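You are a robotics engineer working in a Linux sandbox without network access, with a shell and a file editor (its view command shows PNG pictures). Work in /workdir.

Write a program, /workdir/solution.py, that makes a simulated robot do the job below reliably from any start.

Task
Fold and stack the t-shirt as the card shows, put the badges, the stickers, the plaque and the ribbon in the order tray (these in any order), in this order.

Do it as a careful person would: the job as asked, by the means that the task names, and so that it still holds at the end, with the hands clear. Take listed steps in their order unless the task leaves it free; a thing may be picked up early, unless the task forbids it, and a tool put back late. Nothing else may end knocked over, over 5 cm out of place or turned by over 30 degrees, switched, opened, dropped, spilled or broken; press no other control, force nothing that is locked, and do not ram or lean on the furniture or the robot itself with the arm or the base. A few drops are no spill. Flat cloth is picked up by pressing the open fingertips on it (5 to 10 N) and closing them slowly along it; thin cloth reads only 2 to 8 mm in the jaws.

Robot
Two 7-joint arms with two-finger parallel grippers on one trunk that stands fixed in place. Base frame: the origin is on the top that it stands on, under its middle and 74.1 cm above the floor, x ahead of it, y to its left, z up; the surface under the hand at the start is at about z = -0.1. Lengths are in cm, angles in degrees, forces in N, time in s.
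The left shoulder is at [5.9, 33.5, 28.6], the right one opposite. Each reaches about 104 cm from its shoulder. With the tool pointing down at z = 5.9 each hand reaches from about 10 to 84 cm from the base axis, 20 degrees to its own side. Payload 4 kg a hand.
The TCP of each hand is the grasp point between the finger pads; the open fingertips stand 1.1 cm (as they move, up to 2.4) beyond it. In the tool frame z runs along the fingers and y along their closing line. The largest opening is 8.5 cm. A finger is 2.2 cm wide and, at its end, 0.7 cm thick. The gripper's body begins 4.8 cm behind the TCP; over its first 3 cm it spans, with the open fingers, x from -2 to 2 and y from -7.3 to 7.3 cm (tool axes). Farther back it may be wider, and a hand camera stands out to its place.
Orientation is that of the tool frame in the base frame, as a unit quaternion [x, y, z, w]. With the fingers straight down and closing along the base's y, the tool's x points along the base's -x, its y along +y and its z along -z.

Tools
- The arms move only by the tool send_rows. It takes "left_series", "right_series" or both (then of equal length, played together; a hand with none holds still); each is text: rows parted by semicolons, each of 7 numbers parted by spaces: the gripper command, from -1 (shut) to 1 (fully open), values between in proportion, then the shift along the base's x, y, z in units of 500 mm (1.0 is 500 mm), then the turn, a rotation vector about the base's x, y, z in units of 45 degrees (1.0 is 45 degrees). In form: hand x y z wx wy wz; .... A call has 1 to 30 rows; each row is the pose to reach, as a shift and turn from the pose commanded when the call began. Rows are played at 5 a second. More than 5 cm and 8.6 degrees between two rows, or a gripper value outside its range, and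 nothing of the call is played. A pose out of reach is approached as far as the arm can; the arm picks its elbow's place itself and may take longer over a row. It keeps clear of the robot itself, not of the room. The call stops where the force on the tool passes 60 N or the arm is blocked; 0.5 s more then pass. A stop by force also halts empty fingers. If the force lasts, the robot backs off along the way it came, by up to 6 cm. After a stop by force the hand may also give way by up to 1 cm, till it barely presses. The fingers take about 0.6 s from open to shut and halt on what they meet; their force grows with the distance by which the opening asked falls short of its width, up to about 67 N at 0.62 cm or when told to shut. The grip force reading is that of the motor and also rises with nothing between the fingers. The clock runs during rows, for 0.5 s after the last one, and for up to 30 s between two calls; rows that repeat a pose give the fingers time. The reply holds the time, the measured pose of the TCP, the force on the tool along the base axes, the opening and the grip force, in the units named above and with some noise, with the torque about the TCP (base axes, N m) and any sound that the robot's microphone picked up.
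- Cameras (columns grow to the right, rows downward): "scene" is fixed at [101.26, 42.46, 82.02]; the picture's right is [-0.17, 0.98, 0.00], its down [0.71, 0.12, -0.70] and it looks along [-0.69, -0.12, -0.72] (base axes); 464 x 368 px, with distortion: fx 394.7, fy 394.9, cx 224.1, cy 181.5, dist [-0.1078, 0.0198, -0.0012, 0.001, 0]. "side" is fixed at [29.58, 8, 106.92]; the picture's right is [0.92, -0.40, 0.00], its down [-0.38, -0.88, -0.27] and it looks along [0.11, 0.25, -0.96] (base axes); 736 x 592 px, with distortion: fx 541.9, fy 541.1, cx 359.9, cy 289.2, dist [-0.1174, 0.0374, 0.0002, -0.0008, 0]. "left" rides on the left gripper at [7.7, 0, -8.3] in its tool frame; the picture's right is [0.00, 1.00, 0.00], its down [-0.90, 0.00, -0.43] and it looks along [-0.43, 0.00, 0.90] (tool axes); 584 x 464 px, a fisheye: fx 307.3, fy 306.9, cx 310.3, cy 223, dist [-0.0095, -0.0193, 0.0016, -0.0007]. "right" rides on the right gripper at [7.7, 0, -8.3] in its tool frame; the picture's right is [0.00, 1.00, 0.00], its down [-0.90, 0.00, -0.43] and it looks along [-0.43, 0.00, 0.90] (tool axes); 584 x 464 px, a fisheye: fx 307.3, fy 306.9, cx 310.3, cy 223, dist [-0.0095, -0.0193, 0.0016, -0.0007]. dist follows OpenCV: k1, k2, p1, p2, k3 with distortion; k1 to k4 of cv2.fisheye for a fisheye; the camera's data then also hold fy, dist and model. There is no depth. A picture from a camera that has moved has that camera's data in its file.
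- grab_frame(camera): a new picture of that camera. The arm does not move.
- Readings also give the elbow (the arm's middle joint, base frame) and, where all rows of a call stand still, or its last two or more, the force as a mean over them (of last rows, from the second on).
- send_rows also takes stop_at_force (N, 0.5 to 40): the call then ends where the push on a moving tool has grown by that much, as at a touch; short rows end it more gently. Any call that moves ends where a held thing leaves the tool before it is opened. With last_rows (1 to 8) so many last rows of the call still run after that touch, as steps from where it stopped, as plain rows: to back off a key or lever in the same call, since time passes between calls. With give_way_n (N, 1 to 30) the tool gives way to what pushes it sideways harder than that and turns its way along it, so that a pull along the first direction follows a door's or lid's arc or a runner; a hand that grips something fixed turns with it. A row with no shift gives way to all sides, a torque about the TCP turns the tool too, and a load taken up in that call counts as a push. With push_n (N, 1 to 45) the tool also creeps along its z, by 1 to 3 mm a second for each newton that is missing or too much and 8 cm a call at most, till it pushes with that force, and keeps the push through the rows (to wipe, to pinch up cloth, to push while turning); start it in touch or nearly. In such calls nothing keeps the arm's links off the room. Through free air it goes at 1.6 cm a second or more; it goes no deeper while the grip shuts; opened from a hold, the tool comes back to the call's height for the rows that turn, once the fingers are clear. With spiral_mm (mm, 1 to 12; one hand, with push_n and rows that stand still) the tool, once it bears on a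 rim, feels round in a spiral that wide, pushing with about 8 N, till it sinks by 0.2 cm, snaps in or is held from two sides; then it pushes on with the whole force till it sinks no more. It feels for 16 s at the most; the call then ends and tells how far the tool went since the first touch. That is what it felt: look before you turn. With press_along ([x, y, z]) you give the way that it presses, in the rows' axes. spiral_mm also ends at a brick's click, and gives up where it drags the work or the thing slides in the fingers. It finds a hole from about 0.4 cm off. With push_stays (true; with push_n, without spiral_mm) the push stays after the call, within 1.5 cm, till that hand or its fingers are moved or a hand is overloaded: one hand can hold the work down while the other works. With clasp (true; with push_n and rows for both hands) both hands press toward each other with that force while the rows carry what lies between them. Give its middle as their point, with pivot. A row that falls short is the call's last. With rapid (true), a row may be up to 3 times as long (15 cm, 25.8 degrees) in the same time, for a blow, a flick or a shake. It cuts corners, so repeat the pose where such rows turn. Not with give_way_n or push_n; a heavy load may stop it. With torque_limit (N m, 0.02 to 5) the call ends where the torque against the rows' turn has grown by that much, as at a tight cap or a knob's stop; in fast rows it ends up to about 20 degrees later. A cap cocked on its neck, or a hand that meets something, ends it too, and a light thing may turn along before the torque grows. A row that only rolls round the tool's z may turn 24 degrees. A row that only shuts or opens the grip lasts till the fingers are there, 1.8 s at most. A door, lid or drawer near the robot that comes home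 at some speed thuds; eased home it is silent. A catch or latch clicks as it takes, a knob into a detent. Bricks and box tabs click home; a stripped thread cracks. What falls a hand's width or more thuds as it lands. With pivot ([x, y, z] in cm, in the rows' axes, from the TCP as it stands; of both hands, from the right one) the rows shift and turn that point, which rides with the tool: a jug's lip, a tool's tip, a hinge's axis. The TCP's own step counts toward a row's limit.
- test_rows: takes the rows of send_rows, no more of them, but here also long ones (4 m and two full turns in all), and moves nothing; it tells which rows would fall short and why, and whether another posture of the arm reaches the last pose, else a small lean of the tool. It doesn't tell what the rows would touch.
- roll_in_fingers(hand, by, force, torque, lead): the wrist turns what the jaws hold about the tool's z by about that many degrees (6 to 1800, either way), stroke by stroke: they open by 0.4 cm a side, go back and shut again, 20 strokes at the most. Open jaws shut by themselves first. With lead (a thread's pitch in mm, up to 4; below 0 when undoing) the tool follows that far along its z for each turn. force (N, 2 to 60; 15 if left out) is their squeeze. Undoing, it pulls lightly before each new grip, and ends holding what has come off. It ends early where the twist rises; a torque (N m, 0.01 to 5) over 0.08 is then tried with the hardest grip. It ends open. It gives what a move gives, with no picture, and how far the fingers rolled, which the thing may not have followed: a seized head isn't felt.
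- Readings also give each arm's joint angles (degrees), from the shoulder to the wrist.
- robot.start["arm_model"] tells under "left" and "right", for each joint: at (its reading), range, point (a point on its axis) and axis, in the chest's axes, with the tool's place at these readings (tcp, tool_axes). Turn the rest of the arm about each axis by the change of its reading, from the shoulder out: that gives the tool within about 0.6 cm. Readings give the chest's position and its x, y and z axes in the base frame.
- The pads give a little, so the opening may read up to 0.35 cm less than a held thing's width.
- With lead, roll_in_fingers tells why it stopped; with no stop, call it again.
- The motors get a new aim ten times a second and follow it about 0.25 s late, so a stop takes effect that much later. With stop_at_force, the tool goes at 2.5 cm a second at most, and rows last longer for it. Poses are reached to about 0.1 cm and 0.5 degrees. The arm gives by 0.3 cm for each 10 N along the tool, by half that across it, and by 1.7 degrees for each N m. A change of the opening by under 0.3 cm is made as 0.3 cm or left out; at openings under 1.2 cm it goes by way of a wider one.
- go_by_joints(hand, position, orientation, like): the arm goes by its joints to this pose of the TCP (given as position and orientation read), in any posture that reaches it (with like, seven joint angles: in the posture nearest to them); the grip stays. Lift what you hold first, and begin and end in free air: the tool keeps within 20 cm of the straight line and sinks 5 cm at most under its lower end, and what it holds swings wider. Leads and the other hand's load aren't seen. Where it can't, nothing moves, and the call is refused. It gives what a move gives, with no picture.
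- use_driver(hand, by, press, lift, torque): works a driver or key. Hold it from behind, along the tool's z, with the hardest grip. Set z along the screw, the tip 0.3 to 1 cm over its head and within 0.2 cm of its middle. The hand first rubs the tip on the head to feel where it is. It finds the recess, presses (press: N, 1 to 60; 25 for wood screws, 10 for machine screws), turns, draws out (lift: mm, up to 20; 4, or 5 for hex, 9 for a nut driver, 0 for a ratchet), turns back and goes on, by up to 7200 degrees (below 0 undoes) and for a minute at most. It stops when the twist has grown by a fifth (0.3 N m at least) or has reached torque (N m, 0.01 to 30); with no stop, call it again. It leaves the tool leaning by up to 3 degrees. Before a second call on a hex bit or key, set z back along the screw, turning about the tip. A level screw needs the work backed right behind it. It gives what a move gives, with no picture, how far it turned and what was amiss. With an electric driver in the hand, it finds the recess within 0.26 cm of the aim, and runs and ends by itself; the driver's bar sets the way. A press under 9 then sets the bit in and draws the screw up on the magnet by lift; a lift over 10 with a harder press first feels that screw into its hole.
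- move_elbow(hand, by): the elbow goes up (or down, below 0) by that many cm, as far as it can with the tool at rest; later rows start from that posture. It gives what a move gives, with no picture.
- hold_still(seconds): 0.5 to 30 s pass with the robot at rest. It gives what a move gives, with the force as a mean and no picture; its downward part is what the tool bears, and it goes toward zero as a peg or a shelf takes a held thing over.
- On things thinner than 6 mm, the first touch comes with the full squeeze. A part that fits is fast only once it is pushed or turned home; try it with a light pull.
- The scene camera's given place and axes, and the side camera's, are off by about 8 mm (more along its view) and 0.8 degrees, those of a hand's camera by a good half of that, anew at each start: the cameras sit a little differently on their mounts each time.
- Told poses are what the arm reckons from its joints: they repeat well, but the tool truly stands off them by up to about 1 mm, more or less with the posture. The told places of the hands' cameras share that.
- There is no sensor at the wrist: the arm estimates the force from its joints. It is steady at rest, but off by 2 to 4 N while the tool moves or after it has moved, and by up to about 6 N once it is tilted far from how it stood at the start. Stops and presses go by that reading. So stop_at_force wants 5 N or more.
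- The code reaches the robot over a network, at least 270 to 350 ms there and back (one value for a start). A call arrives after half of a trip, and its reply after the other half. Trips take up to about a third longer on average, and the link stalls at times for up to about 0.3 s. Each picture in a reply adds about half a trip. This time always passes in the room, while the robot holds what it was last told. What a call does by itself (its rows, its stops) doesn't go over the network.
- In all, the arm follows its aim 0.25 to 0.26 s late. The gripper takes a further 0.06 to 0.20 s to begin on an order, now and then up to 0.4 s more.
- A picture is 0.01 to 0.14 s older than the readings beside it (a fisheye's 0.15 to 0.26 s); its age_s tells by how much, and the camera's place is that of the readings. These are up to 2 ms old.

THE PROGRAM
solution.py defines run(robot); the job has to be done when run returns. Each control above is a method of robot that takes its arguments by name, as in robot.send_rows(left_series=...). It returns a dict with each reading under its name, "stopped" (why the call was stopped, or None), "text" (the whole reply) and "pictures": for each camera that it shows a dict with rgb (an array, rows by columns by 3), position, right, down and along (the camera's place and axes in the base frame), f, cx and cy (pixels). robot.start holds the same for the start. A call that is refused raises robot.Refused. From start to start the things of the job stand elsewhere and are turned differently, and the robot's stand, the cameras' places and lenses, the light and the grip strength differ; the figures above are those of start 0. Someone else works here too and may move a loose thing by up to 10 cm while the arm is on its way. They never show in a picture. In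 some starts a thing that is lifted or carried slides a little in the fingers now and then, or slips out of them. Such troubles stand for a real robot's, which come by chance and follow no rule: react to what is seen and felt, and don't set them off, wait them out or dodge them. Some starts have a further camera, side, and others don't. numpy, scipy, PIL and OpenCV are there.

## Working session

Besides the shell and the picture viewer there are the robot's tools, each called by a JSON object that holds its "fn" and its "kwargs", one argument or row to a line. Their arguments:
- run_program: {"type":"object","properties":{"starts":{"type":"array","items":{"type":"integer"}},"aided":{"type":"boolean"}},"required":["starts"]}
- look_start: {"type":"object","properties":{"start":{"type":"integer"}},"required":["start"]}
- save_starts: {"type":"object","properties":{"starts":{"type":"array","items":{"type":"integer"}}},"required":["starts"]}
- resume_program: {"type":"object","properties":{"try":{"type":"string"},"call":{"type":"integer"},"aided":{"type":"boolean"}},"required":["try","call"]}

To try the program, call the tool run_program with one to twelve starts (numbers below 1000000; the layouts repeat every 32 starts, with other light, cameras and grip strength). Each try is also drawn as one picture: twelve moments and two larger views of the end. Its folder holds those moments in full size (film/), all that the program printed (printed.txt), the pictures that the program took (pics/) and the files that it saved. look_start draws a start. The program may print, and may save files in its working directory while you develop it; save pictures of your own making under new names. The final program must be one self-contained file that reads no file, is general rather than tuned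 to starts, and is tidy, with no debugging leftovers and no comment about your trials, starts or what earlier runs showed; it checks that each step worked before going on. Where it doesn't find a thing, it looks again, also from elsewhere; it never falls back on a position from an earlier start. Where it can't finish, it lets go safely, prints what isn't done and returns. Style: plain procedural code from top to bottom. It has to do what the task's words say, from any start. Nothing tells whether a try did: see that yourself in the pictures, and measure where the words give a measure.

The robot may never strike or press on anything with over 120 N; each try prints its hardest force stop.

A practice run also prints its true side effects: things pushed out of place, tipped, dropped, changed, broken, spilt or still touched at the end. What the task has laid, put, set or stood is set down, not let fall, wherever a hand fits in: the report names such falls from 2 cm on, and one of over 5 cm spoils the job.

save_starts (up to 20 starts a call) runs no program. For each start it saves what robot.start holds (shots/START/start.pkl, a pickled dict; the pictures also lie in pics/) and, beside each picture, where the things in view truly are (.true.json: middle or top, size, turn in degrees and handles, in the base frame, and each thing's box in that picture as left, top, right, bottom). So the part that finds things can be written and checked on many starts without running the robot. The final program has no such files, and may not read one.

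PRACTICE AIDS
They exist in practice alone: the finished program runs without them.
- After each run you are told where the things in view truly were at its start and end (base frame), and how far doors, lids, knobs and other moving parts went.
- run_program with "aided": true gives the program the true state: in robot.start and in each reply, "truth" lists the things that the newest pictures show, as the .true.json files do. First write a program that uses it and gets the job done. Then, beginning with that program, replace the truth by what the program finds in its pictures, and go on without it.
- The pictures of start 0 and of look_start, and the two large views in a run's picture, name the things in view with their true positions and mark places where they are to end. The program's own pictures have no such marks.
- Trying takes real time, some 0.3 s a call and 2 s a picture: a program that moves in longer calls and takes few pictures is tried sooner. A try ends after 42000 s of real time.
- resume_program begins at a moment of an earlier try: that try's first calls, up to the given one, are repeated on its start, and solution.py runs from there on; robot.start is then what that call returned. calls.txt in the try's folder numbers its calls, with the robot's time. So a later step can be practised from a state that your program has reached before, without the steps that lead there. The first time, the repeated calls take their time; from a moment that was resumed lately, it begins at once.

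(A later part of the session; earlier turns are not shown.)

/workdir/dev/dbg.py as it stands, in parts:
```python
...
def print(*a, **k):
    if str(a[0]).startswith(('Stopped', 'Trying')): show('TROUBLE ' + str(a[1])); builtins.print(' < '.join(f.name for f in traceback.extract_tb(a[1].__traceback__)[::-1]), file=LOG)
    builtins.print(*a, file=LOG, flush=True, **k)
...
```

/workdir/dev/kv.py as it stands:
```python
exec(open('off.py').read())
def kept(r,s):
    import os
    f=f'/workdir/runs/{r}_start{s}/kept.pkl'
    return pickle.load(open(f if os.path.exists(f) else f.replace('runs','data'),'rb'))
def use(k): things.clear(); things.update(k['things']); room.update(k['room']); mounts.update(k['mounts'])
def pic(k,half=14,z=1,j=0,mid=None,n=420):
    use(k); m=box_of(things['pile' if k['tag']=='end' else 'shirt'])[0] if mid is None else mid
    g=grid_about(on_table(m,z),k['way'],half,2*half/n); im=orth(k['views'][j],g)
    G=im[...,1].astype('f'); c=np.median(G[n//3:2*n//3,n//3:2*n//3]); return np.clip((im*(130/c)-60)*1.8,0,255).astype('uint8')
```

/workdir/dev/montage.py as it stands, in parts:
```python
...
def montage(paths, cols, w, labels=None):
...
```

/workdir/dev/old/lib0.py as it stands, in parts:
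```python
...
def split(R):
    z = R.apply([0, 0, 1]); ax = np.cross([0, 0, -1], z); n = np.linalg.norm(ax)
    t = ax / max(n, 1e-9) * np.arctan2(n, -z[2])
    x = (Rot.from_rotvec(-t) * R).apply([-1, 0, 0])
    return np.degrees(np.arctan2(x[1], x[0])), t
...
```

```bash
cd /workdir/dev && export OMP_NUM_THREADS=1; I=0 python3 ev.py 027 && cp a.png b.png && python3 ev.py 027; cat st.py
```

```text
32 corners (-0.3,-8.6) (0.2,8.9) (19.9,8.2) (19.8,-8.3) neck (20.2,-0.2) hem (19.9,-3.1) (18.4,4.4) top 7.8
40 corners (1.4,8.5) (20.2,8.7) (19.6,-9.5) (1.0,-9.9) neck (21.2,-0.4) hem (20.2,-3.6) (20.1,2.2) top 7.8
41 corners (-0.0,-8.4) (1.0,10.4) (20.0,8.5) (19.6,-8.8) neck (20.4,-0.6) hem (19.7,-3.4) (19.7,2.5) top 8.3
45 corners (1.1,-8.7) (0.3,8.6) (19.9,9.7) (21.1,-9.6) neck (19.8,0.6) hem (20.5,-4.4) (19.3,4.5) top 7.3
60 corners (1.0,-6.6) (0.7,10.7) (19.7,8.7) (18.9,-8.8) neck (20.6,0.4) hem (4.5,-7.7) (19.4,4.8) top 9.9
68 corners (0.4,-10.0) (-0.0,8.7) (18.9,8.5) (19.3,-9.4) neck (21.0,-0.4) hem (19.5,-4.0) (19.7,4.3) top 7.9
71 corners (-0.1,-8.3) (0.5,9.3) (19.9,8.1) (18.7,-9.1) neck (20.7,-0.2) hem (18.0,-1.5) (19.3,2.3) top 8.3
76 corners (-0.2,-8.8) (0.1,9.6) (20.4,8.7) (19.6,-9.6) neck (20.4,-0.8) hem (19.0,-3.7) (18.5,2.3) top 7.4
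82 corners (3.0,-8.8) (4.1,10.0) (23.7,7.0) (22.8,-9.4) neck (23.0,-0.1) hem (23.2,-3.7) (22.2,1.1) top 8.5
89 corners (9.8,-10.5) (9.5,7.2) (29.0,6.8) (28.9,-9.7) neck (28.6,-1.2) hem (28.8,-3.8) (27.8,-0.5) top 8.2
385 corners (0.7,-8.8) (1.4,9.6) (20.8,8.7) (19.9,-9.2) neck (21.6,0.6) hem (19.8,-3.8) (20.4,3.2) top 7.3
459 corners (7.0,6.1) (26.0,8.5) (28.3,-6.8) (9.1,-10.4) neck (26.8,0.4) hem (26.8,-1.8) (26.1,2.4) top 7.8
32 corners (0.7,-9.1) (0.4,8.4) (19.7,8.9) (20.2,-8.4) neck (21.2,0.5) hem (20.1,-3.2) (18.5,4.5) top 6.8
40 corners (0.6,8.3) (20.0,9.4) (20.8,-9.3) (1.3,-10.2) neck (21.3,0.2) hem (20.0,-3.1) (19.9,2.3) top 6.5
41 corners (-0.2,-8.4) (0.8,10.5) (20.0,8.7) (19.7,-8.6) neck (20.5,-0.4) hem (19.6,-3.3) (19.7,2.5) top 6.6
45 corners (0.7,-8.6) (0.1,8.6) (19.9,9.8) (21.0,-9.6) neck (20.0,0.7) hem (20.4,-4.4) (19.3,4.4) top 6.7
60 corners (0.7,-6.7) (0.7,11.5) (19.8,9.2) (18.1,-9.2) neck (20.4,0.1) hem (4.0,-7.7) (19.0,5.0) top 8.4
68 corners (0.6,8.3) (19.9,8.9) (22.1,-8.6) (2.4,-11.1) neck (22.3,0.6) hem (20.4,-3.5) (19.8,4.7) top 6.5
71 corners (-1.5,-8.8) (-1.2,8.7) (19.2,7.7) (18.6,-8.7) neck (19.3,-0.3) hem (15.5,-1.5) (17.1,2.1) top 6.2
76 corners (0.2,7.7) (20.0,9.7) (22.5,-8.6) (2.9,-11.0) neck (22.4,0.5) hem (20.4,-3.0) (18.9,2.6) top 6.6
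82 corners (-0.0,-8.6) (1.3,9.8) (21.0,7.9) (20.1,-9.8) neck (20.4,-0.2) hem (20.3,-3.6) (19.3,1.5) top 6.7
89 corners (-0.5,7.2) (19.8,8.9) (21.8,-8.2) (1.9,-10.0) neck (19.2,1.1) hem (20.7,-1.7) (19.4,1.5) top 7.1
385 corners (1.7,-9.5) (1.2,9.1) (20.6,9.3) (20.2,-9.3) neck (22.2,1.3) hem (20.0,-3.7) (20.3,3.4) top 6.9
459 corners (-2.5,6.1) (16.9,10.7) (21.2,-6.2) (1.3,-9.9) neck (18.7,2.9) hem (19.4,0.2) (17.9,4.4) top 7.0
exec(open('kv.py').read())
def heights(k,mid,way,half=15,cell=.1,zs=np.arange(-.2,10,.2)):
    use(k); V=k['views']; G=[]
    for v in V:
        g=np.log(v['rgb'][...,1].astype('f')+8); G.append(cv2.GaussianBlur(g,(0,0),.8)-cv2.GaussianBlur(g,(0,0),4))
    sc=[]
    for z in zs:
        g=grid_about(on_table(mid,z),way,half,cell); P=[pixels_of(v,g).astype('f') for v in V]
        I=[cv2.remap(a*v['clear'],p,None,1) for a,v,p in zip(G,V,P)]
        I=[i/np.sqrt(cv2.GaussianBlur(i*i,(0,0),3)+1e-5) for i in I]
        sc.append(cv2.GaussianBlur(sum(I)**2-sum(i*i for i in I),(0,0),5))
    sc=ndimage.gaussian_filter1d(np.array(sc),1,axis=0); H=cv2.medianBlur(np.float32(zs[sc.argmax(0)]),5)
    g=grid_about(on_table(mid),way,half,cell)+cv2.GaussianBlur(H,(0,0),1.5)[...,None]*UP
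    W=[cv2.remap(v['clear'],pixels_of(v,g).astype('f'),None,0)[::-1,:,None].astype('f') for v in V]
    im=sum(orth(v,g)*w for v,w in zip(V,W))/np.maximum(sum(W),1)
    return H[::-1],im.astype('uint8')
def hpic(H,lo,hi):
    im=cv2.applyColorMap(np.uint8(np.clip((np.floor(H*2)/2-lo)/(hi-lo),0,1)*255),cv2.COLORMAP_TURBO)
    return im
if __name__=='__main__':
    ims=[];L=[]
    for s in (0,1,10,13,16,19):
        k=kept('016',s)[4]; use(k); H,im=heights(k,box_of(things['shirt'])[0],k['way'],zs=np.arange(-.2,6,.2))
        c=H[60:250,70:230]; ims+=[pic(k,15,2,0,n=300),hpic(H,0,5)]; L+=[s,'%.1f %.1f'%(np.median(c),np.percentile(c,99))]
    cv2.imwrite('a.png',montage(ims,6,300,L))
```

View /workdir/dev/b.png

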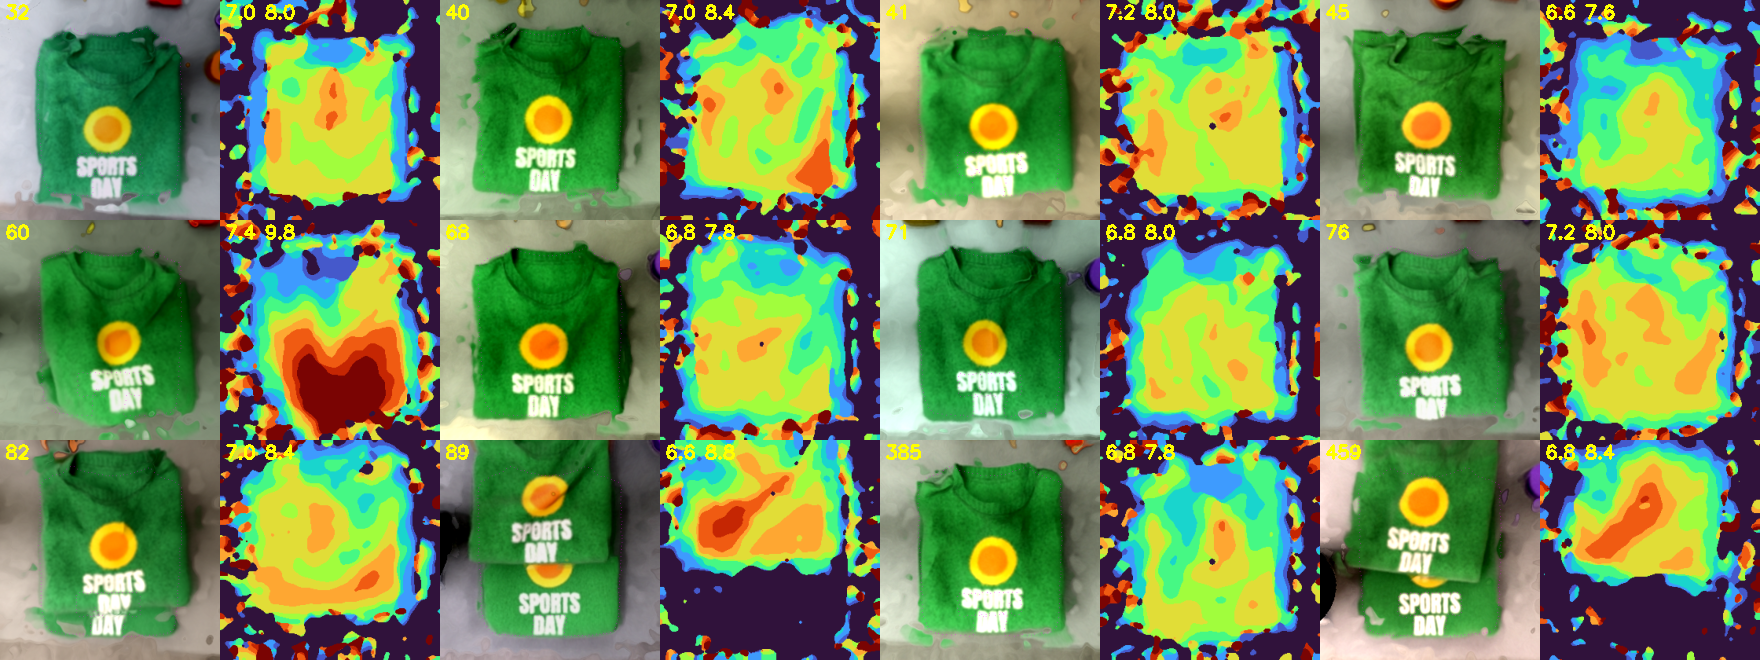

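View /workdir/dev/a.png

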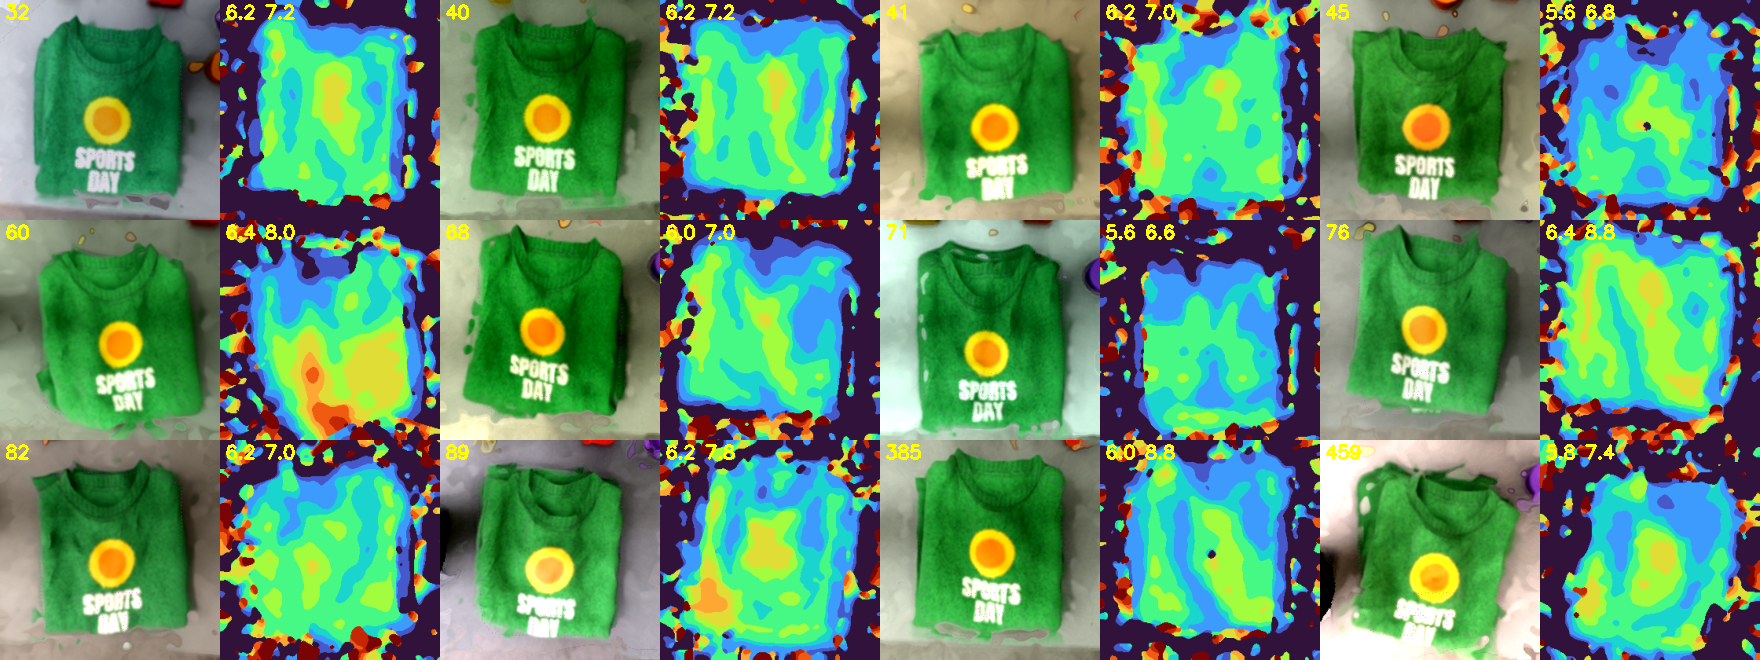

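```bash
cd /workdir/dev && export OMP_NUM_THREADS=1; cat t44.py; cat kv.py; python3 t44.py 027 60 459 89 68; grep -n -E "^(place|pile|stroke)|pinched|carried|lifted|\] (hem|end|side|pull)|off" ../runs/027_start60/log.txt | tail -22 | cut -c1-200
```

```text
__name__='x'; exec(open('st.py').read())
r=sys.argv[1]; ims=[];L=[]
for s in sys.argv[2:]:
    K=kept(r,s); i=[j for j,k in enumerate(K) if k['tag']=='end'][0]
    ims.append(pic(K[i-1],15,2,0,n=300)); L.append(s)
    for h in 'lr': ims.append(cv2.imread(sorted(glob.glob(f'/workdir/runs/{r}_start{s}/{h}_lift*.png'))[-1])[:,60:524]); L.append(h)
    k=K[i]; ims.append(pic(k,15,6,0,mid=k['at']+25*k['way'],n=300)); L.append('')
    ims.append(pic(k,15,6,2,mid=k['at']+25*k['way'],n=300)); L.append('')
cv2.imwrite('a.png',montage(ims,5,330,L))
exec(open('off.py').read())
def kept(r,s):
    import os
    f=f'/workdir/runs/{r}_start{s}/kept.pkl'
    return pickle.load(open(f if os.path.exists(f) else f.replace('runs','data'),'rb'))
def use(k): things.clear(); things.update(k['things']); room.update(k['room']); mounts.update(k['mounts'])
def pic(k,half=14,z=1,j=0,mid=None,n=420):
    use(k); m=box_of(things['pile' if k['tag']=='end' else 'shirt'])[0] if mid is None else mid
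    g=grid_about(on_table(m,z),k['way'],half,2*half/n); im=orth(k['views'][j],g)
    G=im[...,1].astype('f'); c=np.median(G[n//3:2*n//3,n//3:2*n//3]); return np.clip((im*(130/c)-60)*1.8,0,255).astype('uint8')
21:stroke cost 2.5 1.6 [ 4.  5.  5.  5.  6.  9. 14. 14. 17. 27.] [3. 5. 3. 2. 1. 2. 2. 0. 2. 2.]
22:[1023s t=329.5] pinched l: [ -0.5 -19.6   0.4] Fz-1.1 w0.23 g21.6 r: [8.2 8.3 0.3] Fz-0.6 w0.23 g21.8 
23:[1073s t=333.9] carried l: [  6.9 -23.7   0.2] Fz-0.7 w0.23 g22.0 r: [24.8 -0.6 -0.1] Fz1.5 w0.23 g21.9 
24:[1145s t=388.6] side [44.6 19.3] l: [21.1 29.4 41.6] Fz0.2 w8.48 g0.0 r: [20.  -8.7 37.1] Fz-0.8 w8.51 g0.0 
26:stroke cost 12.5  [25. 14. 10.  2.  6.  6.  6.  7.  5.  6.] [24. 32. 30. 17.  6.  6.  7.  8. 17.  7.]
27:[1194s t=427.2] pinched l: [  4.2 -22.5   0.5] Fz-0.4 w0.2 g21.8 r: [ 17.3 -29.4   0.8] Fz-1.8 w0.33 g2.9 
28:[1278s t=433.8] carried l: [21.7 10.1  0.5] Fz1.1 w0.2 g21.4 r: [34.6  3.1  0.6] Fz-0.6 w0.33 g3.0 
29:[1331s t=456.9] hem [23.8 20.3] l: [-6.7 18.2 22.6] Fz-0.2 w8.51 g0.2 r: [25.   0.7 24.2] Fz-0.2 w8.51 g0.0 
31:stroke cost 0.0  [1. 0. 0. 0. 0. 0. 0. 1. 0. 2.]
32:[1376s t=474.9] pinched l: [20.8 -8.4  0.2] Fz-0.5 w0.43 g22.0 r: [ 46.  -52.4  21.5] Fz-2.7 w8.51 g0.0 
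33:[1430s t=478.5] carried l: [ 17.1 -15.4   0. ] Fz0.2 w0.43 g22.2 r: [ 46.  -52.4  21.5] Fz-2.6 w8.51 g0.1 
34:     go right 2 by 85 in 4.7 s, off 8.5
35:[1477s t=502.7] pull [24.1 19.6] l: [21.  29.4 41.6] Fz-0.1 w8.48 g0.0 r: [21.6 -7.1 24.1] Fz-1.2 w8.51 g0.1 
37:stroke cost 2.6  [ 9. 10. 18. 17. 16. 23. 69. 69. 50. 54. 47. 48. 52.] [10. 10. 20.  8. 14.  4. 21. 24. 24. 38. 44. 37. 29.]
38:[1544s t=530.6] pinched l: [30.5 -3.8  0.6] Fz-0.8 w0.53 g3.0 r: [18.8  2.4  0.6] Fz0.7 w0.53 g14.7 
39:[1588s t=532.5] lifted, left behind: False l: [28.7 -7.1 11.5] Fz-0.7 w0.53 g3.2 r: [17.1 -1.1 11.3] Fz-1.3 w0.53 g14.9 
40:[1931s t=549.9] carried l: [ 24.5 -39.9   4.8] Fz-2.2 w0.33 g22.3 r: [ 34.1 -48.9   5. ] Fz-2.1 w0.49 g14.5 
41:[1984s t=574.0] end [24.4 20.3] l: [40.5  4.9 21.4] Fz-0.2 w8.51 g0.0 r: [ 24.2 -50.1  26.1] Fz-0.8 w8.51 g0.0 
43:   off [0.2 1.1]
44:     go right 2 by 19 in 1.9 s, off 11.0
45:[2285s t=623.9] end [24.2 20.4] l: [40.5  4.9 21.4] Fz-0.4 w8.51 g0.0 r: [ 23.7 -52.1  26.1] Fz-0.6 w8.51 g0.0 
47:   off [-0.1  1.3]
```

View /workdir/dev/a.png

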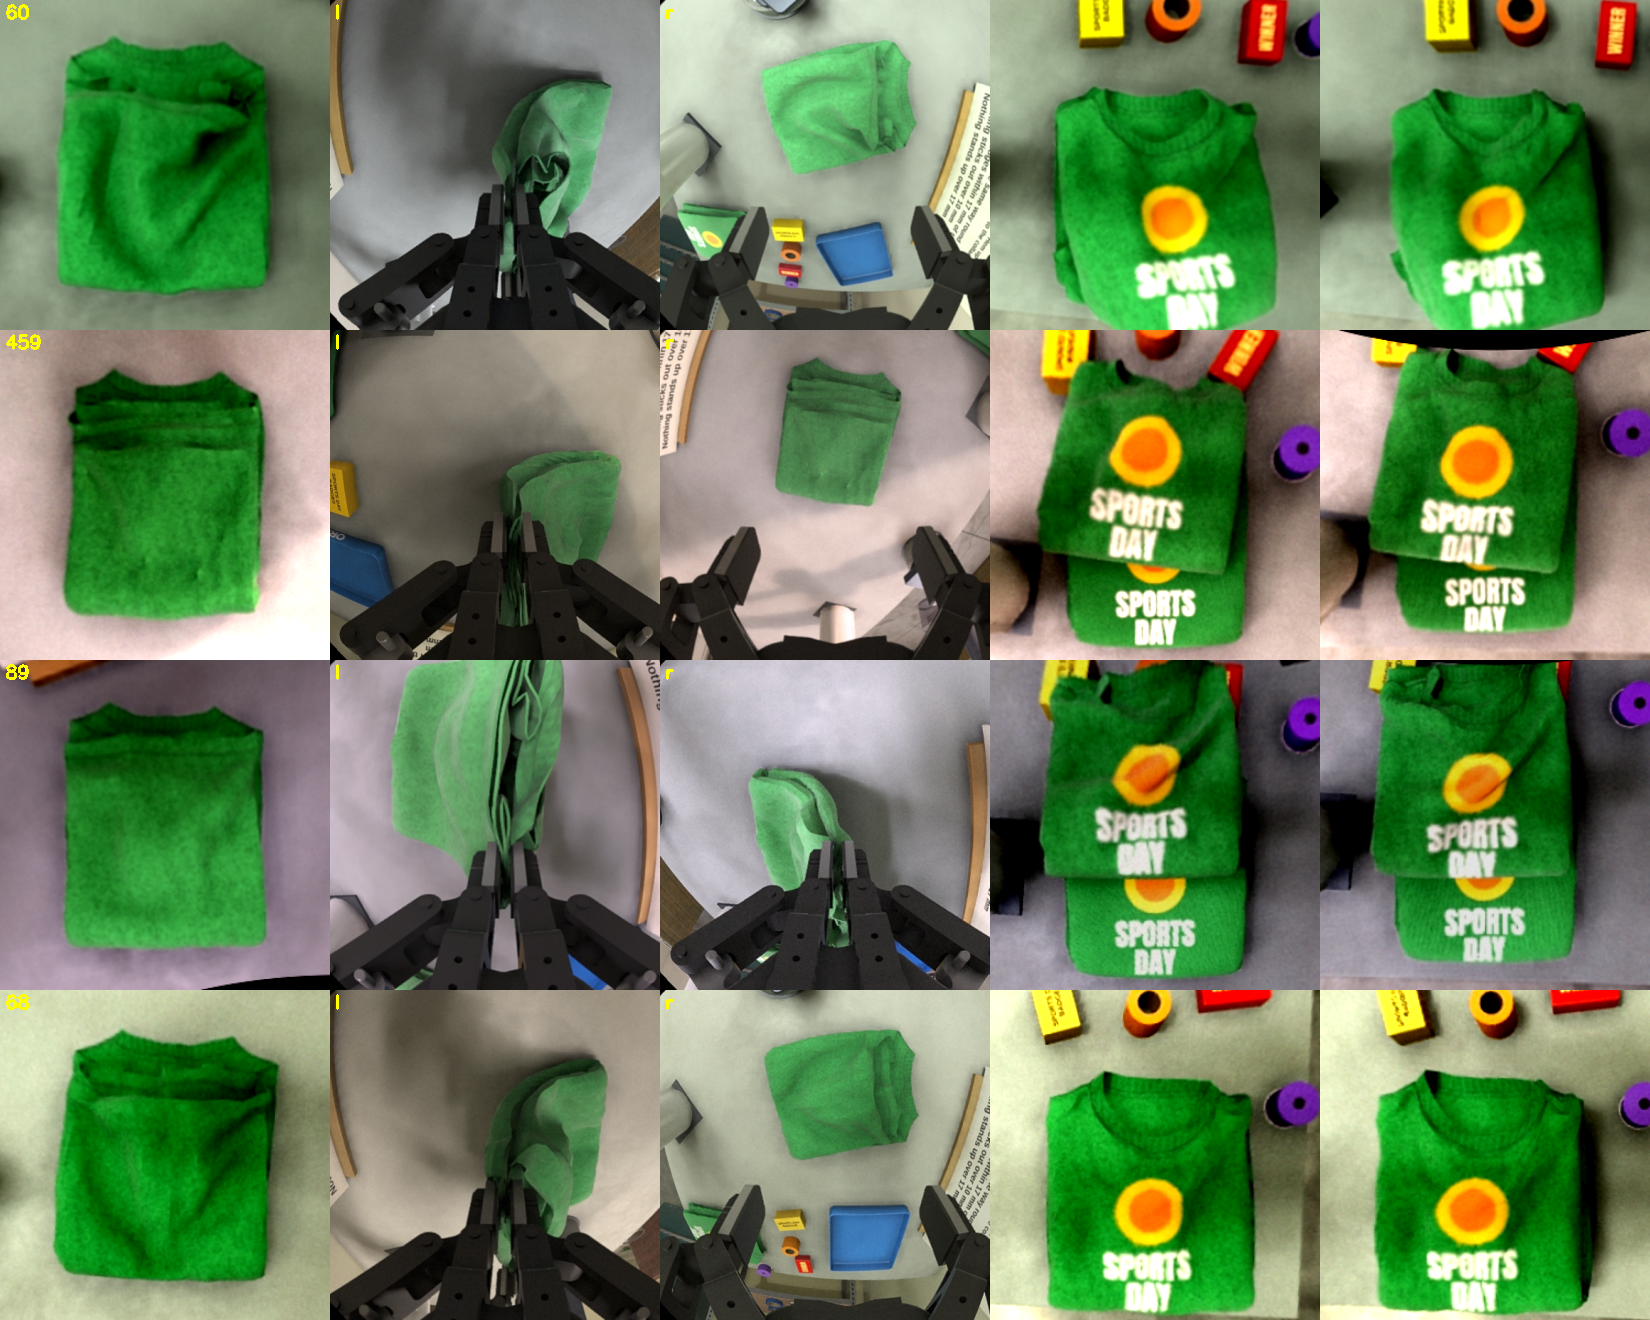

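```bash
cd /workdir/dev && export OMP_NUM_THREADS=1; for s in 459 89 82; do grep -E "^(pile|stroke)|pinched|carried|\] (end)|  off" ../runs/027_start$s/log.txt | (head -1; tail -9) | cut -c1-200;  grep -E "^(stroke)|pinched|carried|  off" ../runs/027_start$s/log.txt | tail -8| cut -c1-200; done; cat > t56.py <<'E'
__name__='x'; exec(open('st.py').read())
ims=[];L=[]
for d in sorted(glob.glob('/workdir/runs/02[5-7]_start*')):
    r,s=d.split('/')[-1].split('_start')
    try: K=kept(r,s)
    except Exception: continue
    T=[k['tag'] for k in K]
    if 'hem' in T and T[T.index('hem')+1:][:1]==['pull']:
        i=T.index('hem')
        for j in (i,i+1): ims.append(pic(K[j],14,2,0,n=280)); L.append(f'{r} {s}')
cv2.imwrite('a.png',montage(ims,6,280,L))
E
python3 t56.py
```

```text
pile [  2.3 -52.1   0. ] 7 [ 9.1 -0. ]
stroke cost 15.5  [  5.   7.  18.   1.   3.   7. 109. 100.  28.  30.  29.  26.  29.] [ 6.  7. 18.  9. 10.  3.  4.  9. 24. 46. 47. 45. 37.]
[1556s t=374.3] pinched l: [ 25.2 -20.5   1.4] Fz3.6 w0.76 g24.3 r: [ 37.8 -16.9   1.4] Fz-2.4 w0.72 g35.2 
[2006s t=392.2] carried l: [ 25.5 -42.4   5.7] Fz1.2 w0.68 g21.7 r: [ 27.4 -55.4   5.7] Fz-1.5 w0.68 g33.8 
   off [ 8.2 -0.6]
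stroke cost 5.0  [ 6. 15. 23. 14. 14. 14. 13. 13. 10.  2.]
[2132s t=433.7] pinched l: [50.4 32.8 21.5] Fz1.0 w8.53 g0.1 r: [ 13.8 -49.9   6.3] Fz-4.4 w0.61 g32.2 
[2236s t=437.6] carried l: [50.4 32.8 21.5] Fz1.1 w8.53 g0.1 r: [  3.6 -51.9   6. ] Fz-1.4 w0.61 g32.5 
   off [-1.6  0.7]
pile [ -4.  -53.3  -0.5] 9 [ 9.2 -0.1]
stroke cost 19.8  [ 13.  10.  17.  10.  12.  15. 114.  83.  31.  37.  37.  34.  33.] [ 7.  5. 21. 11. 15.  9.  7. 11. 24. 46. 49. 45. 37.]
[1714s t=417.5] pinched l: [ 39.9 -21.    0.8] Fz1.1 w0.52 g47.1 r: [43.8 -8.5  1. ] Fz0.0 w0.52 g67.2 
[2166s t=437.2] carried l: [ 21.9 -45.2   5.4] Fz0.3 w0.52 g45.8 r: [ 22.6 -58.3   5.1] Fz0.2 w0.48 g67.4 
   off [ 8.9 -0.5]
stroke cost 2.7  [ 5. 12. 21. 14. 12. 10.  9.  8.  4.  0.]
[2290s t=480.1] pinched l: [49.4 22.8 21.4] Fz0.5 w8.51 g0.1 r: [  8.3 -52.    5.7] Fz-1.6 w0.55 g9.6 
[2364s t=484.2] carried l: [49.4 22.8 21.4] Fz0.4 w8.51 g0.1 r: [ -2.8 -53.2   5.3] Fz0.0 w0.55 g9.1 
   off [-0.6  0.1]
pile [ -8.1 -61.1  -0.4] 3 [ 9.1 -0.2]
[1674s t=384.8] carried l: [ 2.2 18.  41.6] Fz-1.7 w8.51 g0.0 r: [44.4 -5.5  0.6] Fz0.1 w0.35 g24.9 
stroke cost 6.4  [ 10.  10.  18.   7.   8.  11. 102.  85.  52.  48.  48.  43.  48.] [10.  9. 19. 18. 19. 10. 22. 18. 25. 41. 44. 42. 27.]
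[1802s t=435.1] pinched l: [33.3  6.7  1. ] Fz-1.3 w0.61 g18.4 r: [28.  -5.4  1.1] Fz0.9 w0.8 g22.8 
   off [2.4 0.6]
stroke cost 0.1  [ 3.  7. 18.  4.  2.  1.  1.  1.  1.  0.]
[2388s t=497.0] pinched l: [49.3 22.8 21.5] Fz-1.6 w8.51 g0.1 r: [ -2.2 -61.8   5.7] Fz0.2 w0.48 g4.5 
[2470s t=500.9] carried l: [49.3 22.8 21.5] Fz-1.8 w8.51 g0.1 r: [ -6.8 -61.2   5.4] Fz-0.8 w0.48 g4.9 
   off [0.3 0.3]
```

View /workdir/dev/a.png

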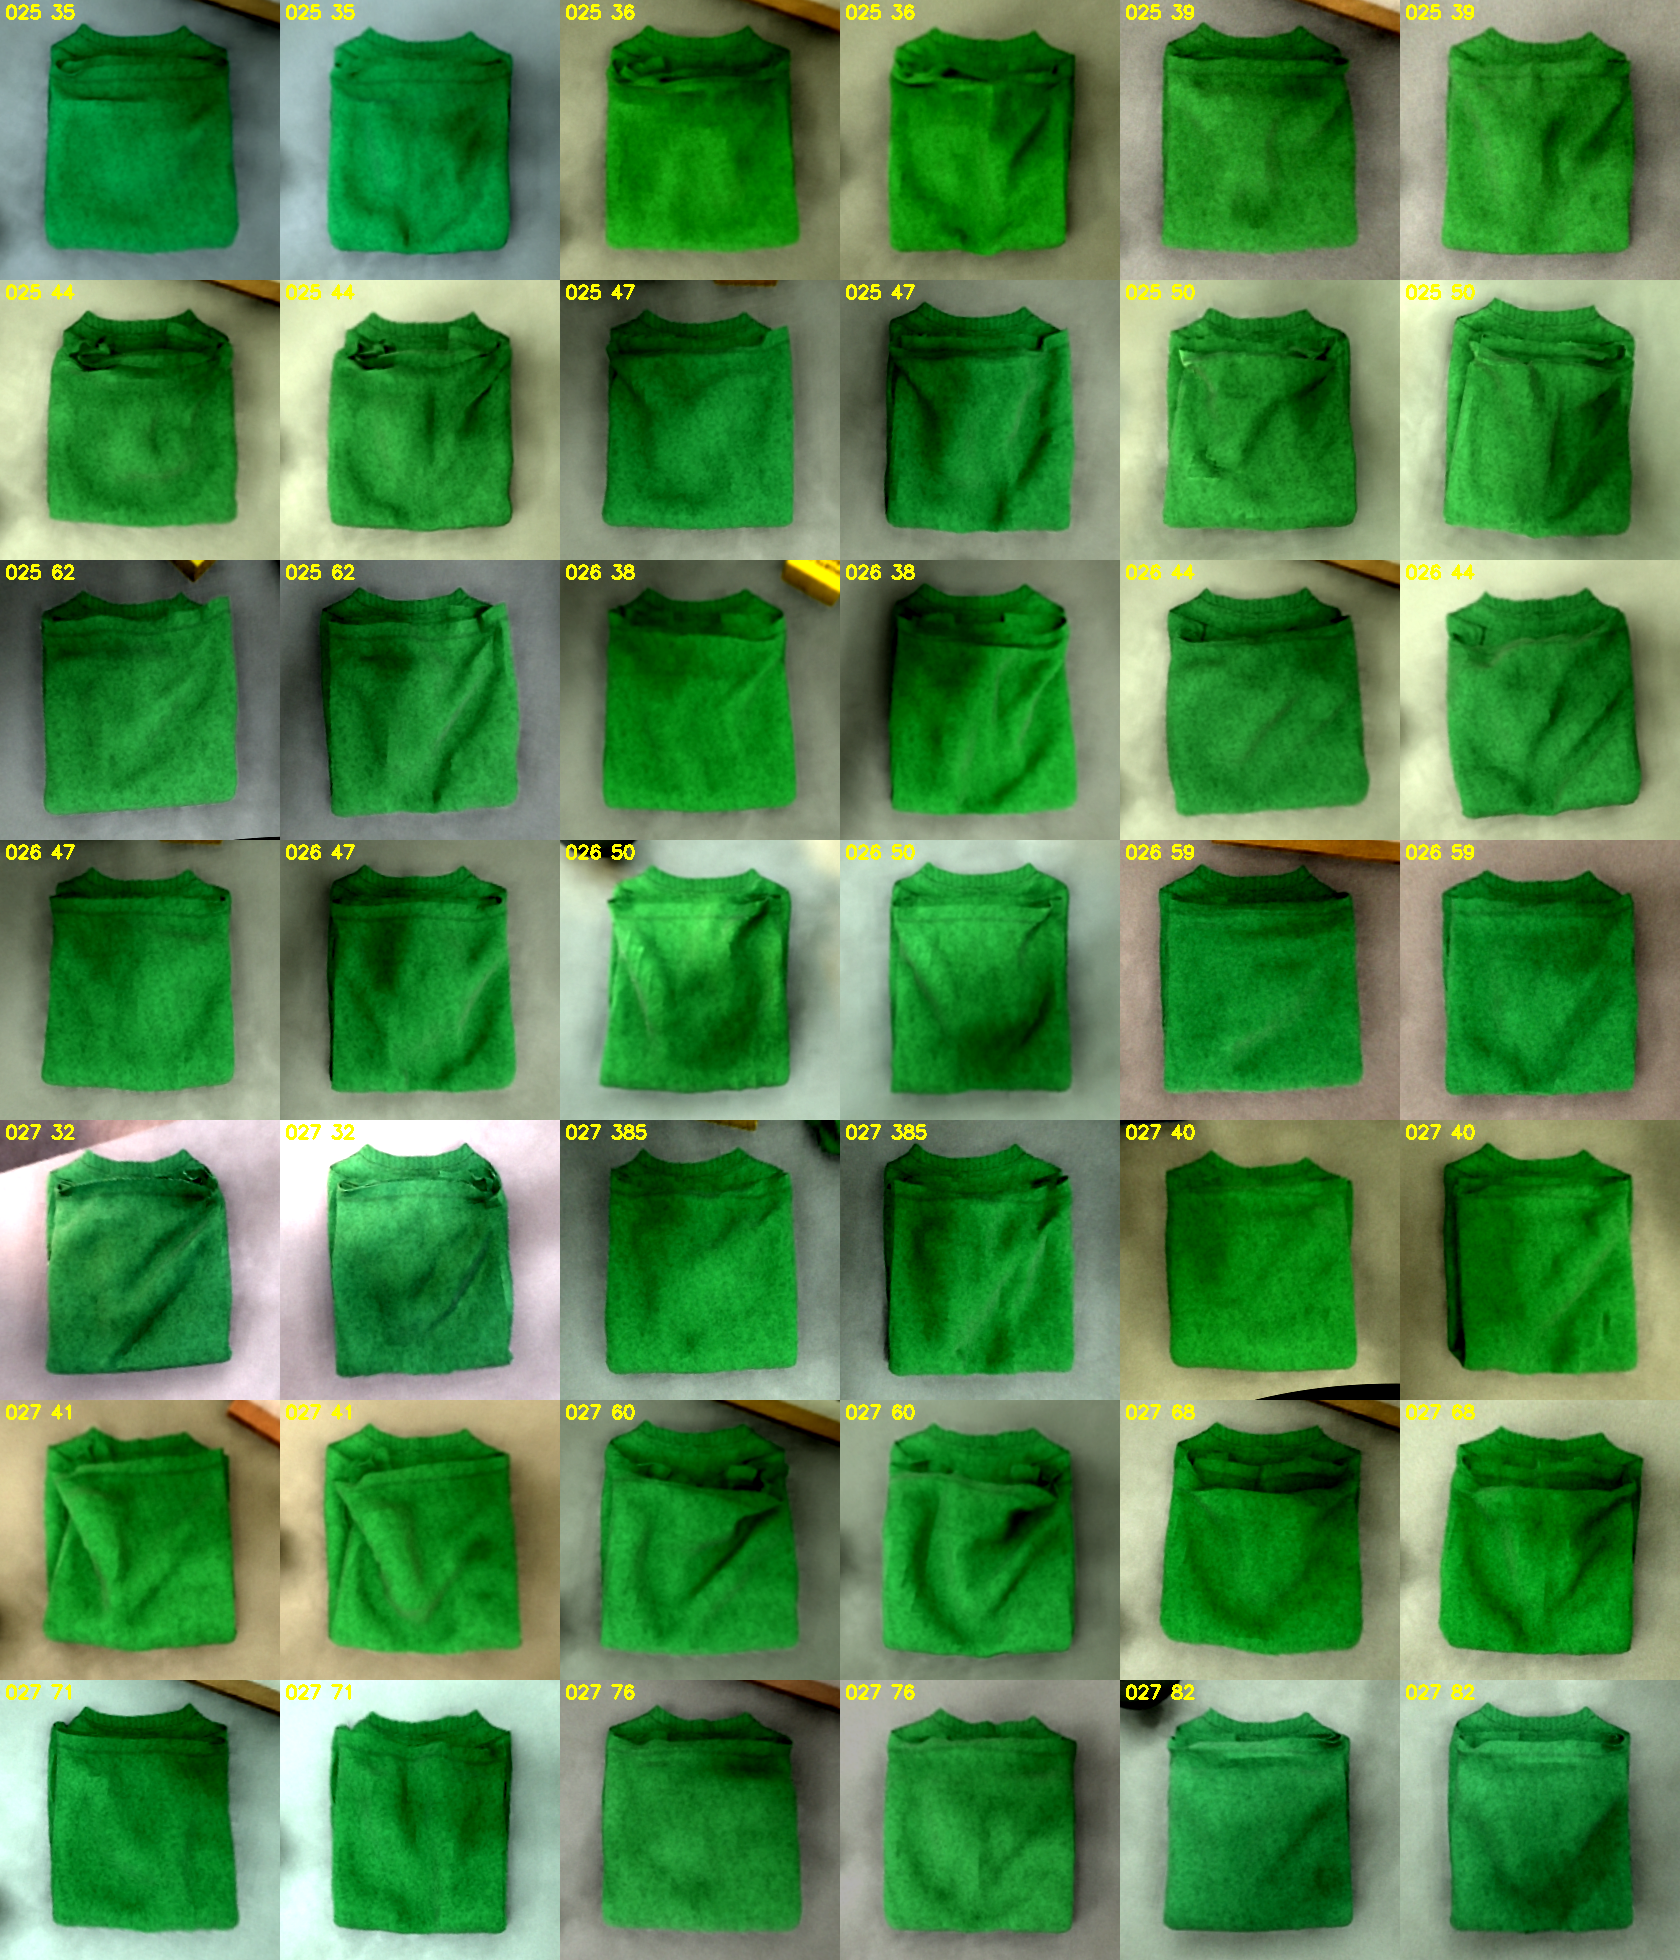

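```bash
cd /workdir/dev && cat > t57.py <<'E'
import re,glob,sys
for d in sorted(glob.glob(f'/workdir/data/{sys.argv[1]}_start*')):
    L=open(d+'/log.txt').read().split('\n')
    try: i=[j for j,l in enumerate(L) if '] hem [' in l][0]; e=[j for j,l in enumerate(L) if '] end [' in l][0]
    except IndexError: continue
    last=lambda w,n:[l for l in L[:n] if w in l][-1]
    W=lambda l:' '.join('%.2f'%float(x) for x in re.findall(r' w(-?[\d.]+)',l))
    s=last('stroke cost',i); T=[[int(float(x)) for x in g.split()] for g in re.findall(r'\[(.*?)\]',s)]
    print(d.split('/')[-1].replace('_start',' ').ljust(8),'c',s.split()[2].rjust(4),'tilt',*['%2d>%2d'%(t[2],t[7]) for t in T],'| side',W([l for l in L[:i] if 'pinched' in l][-2]),'| hem',W(last('pinched',i)),'| stack',W(last('pinched',e)),'>',W(last('carried',e)))
E
python3 t57.py '02[5-7]'
```

```text
025 35   c  9.6 tilt 11> 8 26> 8 | side 0.20 0.36 | hem 0.16 0.20 | stack 0.64 0.72 > 0.60 0.68
025 36   c 15.9 tilt 17> 9 19> 8 | side 0.24 0.38 | hem 0.24 0.24 | stack 0.77 0.73 > 0.66 0.66
025 37   c  3.1 tilt 12> 6  0>15 | side 0.28 0.28 | hem 0.31 0.28 | stack 0.78 0.81 > 0.78 0.78
025 39   c 10.8 tilt 13> 7 28> 9 | side 0.27 0.23 | hem 0.27 0.27 | stack 0.71 0.84 > 0.71 0.76
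025 427  c  1.4 tilt  8> 4  0>10 | side 0.37 0.28 | hem 0.31 0.40 | stack 0.59 0.71 > 0.59 0.65
025 44   c  7.2 tilt  8> 8 22>11 | side 0.27 0.27 | hem 0.32 0.27 | stack 0.80 0.76 > 0.67 0.67
025 47   c  3.2 tilt  8> 4  3> 2 | side 0.24 0.36 | hem 0.29 0.32 | stack 0.68 0.72 > 0.65 0.68
025 57   c  0.6 tilt  0> 4  1> 8 | side 0.24 0.29 | hem 0.19 0.16 | stack 0.72 0.51 > 0.67 0.45
025 58   c  0.2 tilt  1> 2  0> 2 | side 0.20 0.29 | hem 0.23 0.29 | stack 0.67 0.75 > 0.64 0.72
025 62   c  2.4 tilt  5> 4  3> 1 | side 0.20 0.24 | hem 0.24 0.36 | stack 0.56 0.68 > 0.52 0.64Traceback (most recent call last):
  File "/workdir/dev/t57.py", line 9, in <module>
    print(d.split('/')[-1].replace('_start',' ').ljust(8),'c',s.split()[2].rjust(4),'tilt',*['%2d>%2d'%(t[2],t[7]) for t in T],'| side',W([l for l in L[:i] if 'pinched' in l][-2]),'| hem',W(last('pinched',i)),'| stack',W(last('pinched',e)),'>',W(last('carried',e)))
                                                                                                                                                                                                                                                      ~~~~^^^^^^^^^^^^^
  File "/workdir/dev/t57.py", line 6, in <lambda>
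    last=lambda w,n:[l for l in L[:n] if w in l][-1]
                    ~~~~~~~~~~~~~~~~~~~~~~~~~~~~^^^^
IndexError: list index out of range
```

```bash
cd /workdir/dev && sed -i "s#glob.glob(f'/workdir/data/#glob.glob(f'/workdir/runs/#" t57.py && python3 t57.py '026' 2>&1 | tail -14; python3 t57.py 027
```

```text
Traceback (most recent call last):
  File "/workdir/dev/t57.py", line 9, in <module>
    print(d.split('/')[-1].replace('_start',' ').ljust(8),'c',s.split()[2].rjust(4),'tilt',*['%2d>%2d'%(t[2],t[7]) for t in T],'| side',W([l for l in L[:i] if 'pinched' in l][-2]),'| hem',W(last('pinched',i)),'| stack',W(last('pinched',e)),'>',W(last('carried',e)))
                                                                                                                                                                                                                                                      ~~~~^^^^^^^^^^^^^
  File "/workdir/dev/t57.py", line 6, in <lambda>
    last=lambda w,n:[l for l in L[:n] if w in l][-1]
                    ~~~~~~~~~~~~~~~~~~~~~~~~~~~~^^^^
IndexError: list index out of range
027 32   c 11.9 tilt 20>12 12>10 | side 0.35 0.29 | hem 0.29 0.32 | stack 0.72 0.81 > 0.72 0.75
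027 385  c  4.8 tilt  9> 4  1> 1 | side 0.44 0.36 | hem 0.40 0.33 | stack 0.81 0.85 > 0.75 0.81
027 40   c  0.7 tilt  1>12  1> 1 | side 0.28 0.32 | hem 0.40 0.40 | stack 0.76 0.80 > 0.72 0.76
027 41   c 15.9 tilt 13>12 19>12 | side 0.24 0.24 | hem 0.24 0.28 | stack 0.64 0.72 > 0.60 0.68
027 45   c  5.4 tilt 18> 5  0>10 | side 0.29 0.23 | hem 0.23 0.29 | stack 0.68 0.68 > 0.64 0.64
027 459  c  0.4 tilt  3> 7  0>12 | side 0.32 0.36 | hem 0.32 0.40 | stack 0.76 0.72 > 0.68 0.68
027 60   c 12.5 tilt 10> 7 30> 8 | side 0.23 0.23 | hem 0.20 0.33 | stack 0.53 0.53 > 0.33 0.49
027 68   c 13.5 tilt 15>10 19> 8 | side 0.20 0.20 | hem 0.20 0.20 | stack 0.59 0.67 > 0.53 0.64
027 71   c 11.9 tilt  9>11 29>11 | side 0.29 0.29 | hem 0.15 0.15 | stack 0.73 0.68 > 0.68 0.64
027 76   c 11.5 tilt 15> 8 22> 9 | side 0.20 0.23 | hem 0.29 0.23 | stack 0.79 0.72 > 0.72 0.68
027 82   c  1.1 tilt  8>16  8> 5 | side 0.29 0.24 | hem 0.29 0.32 | stack 0.61 0.80 > 8.51 0.35
027 89   c  1.8 tilt  5> 5  6> 6 | side 0.22 0.22 | hem 0.37 0.37 | stack 0.52 0.52 > 0.52 0.48
```

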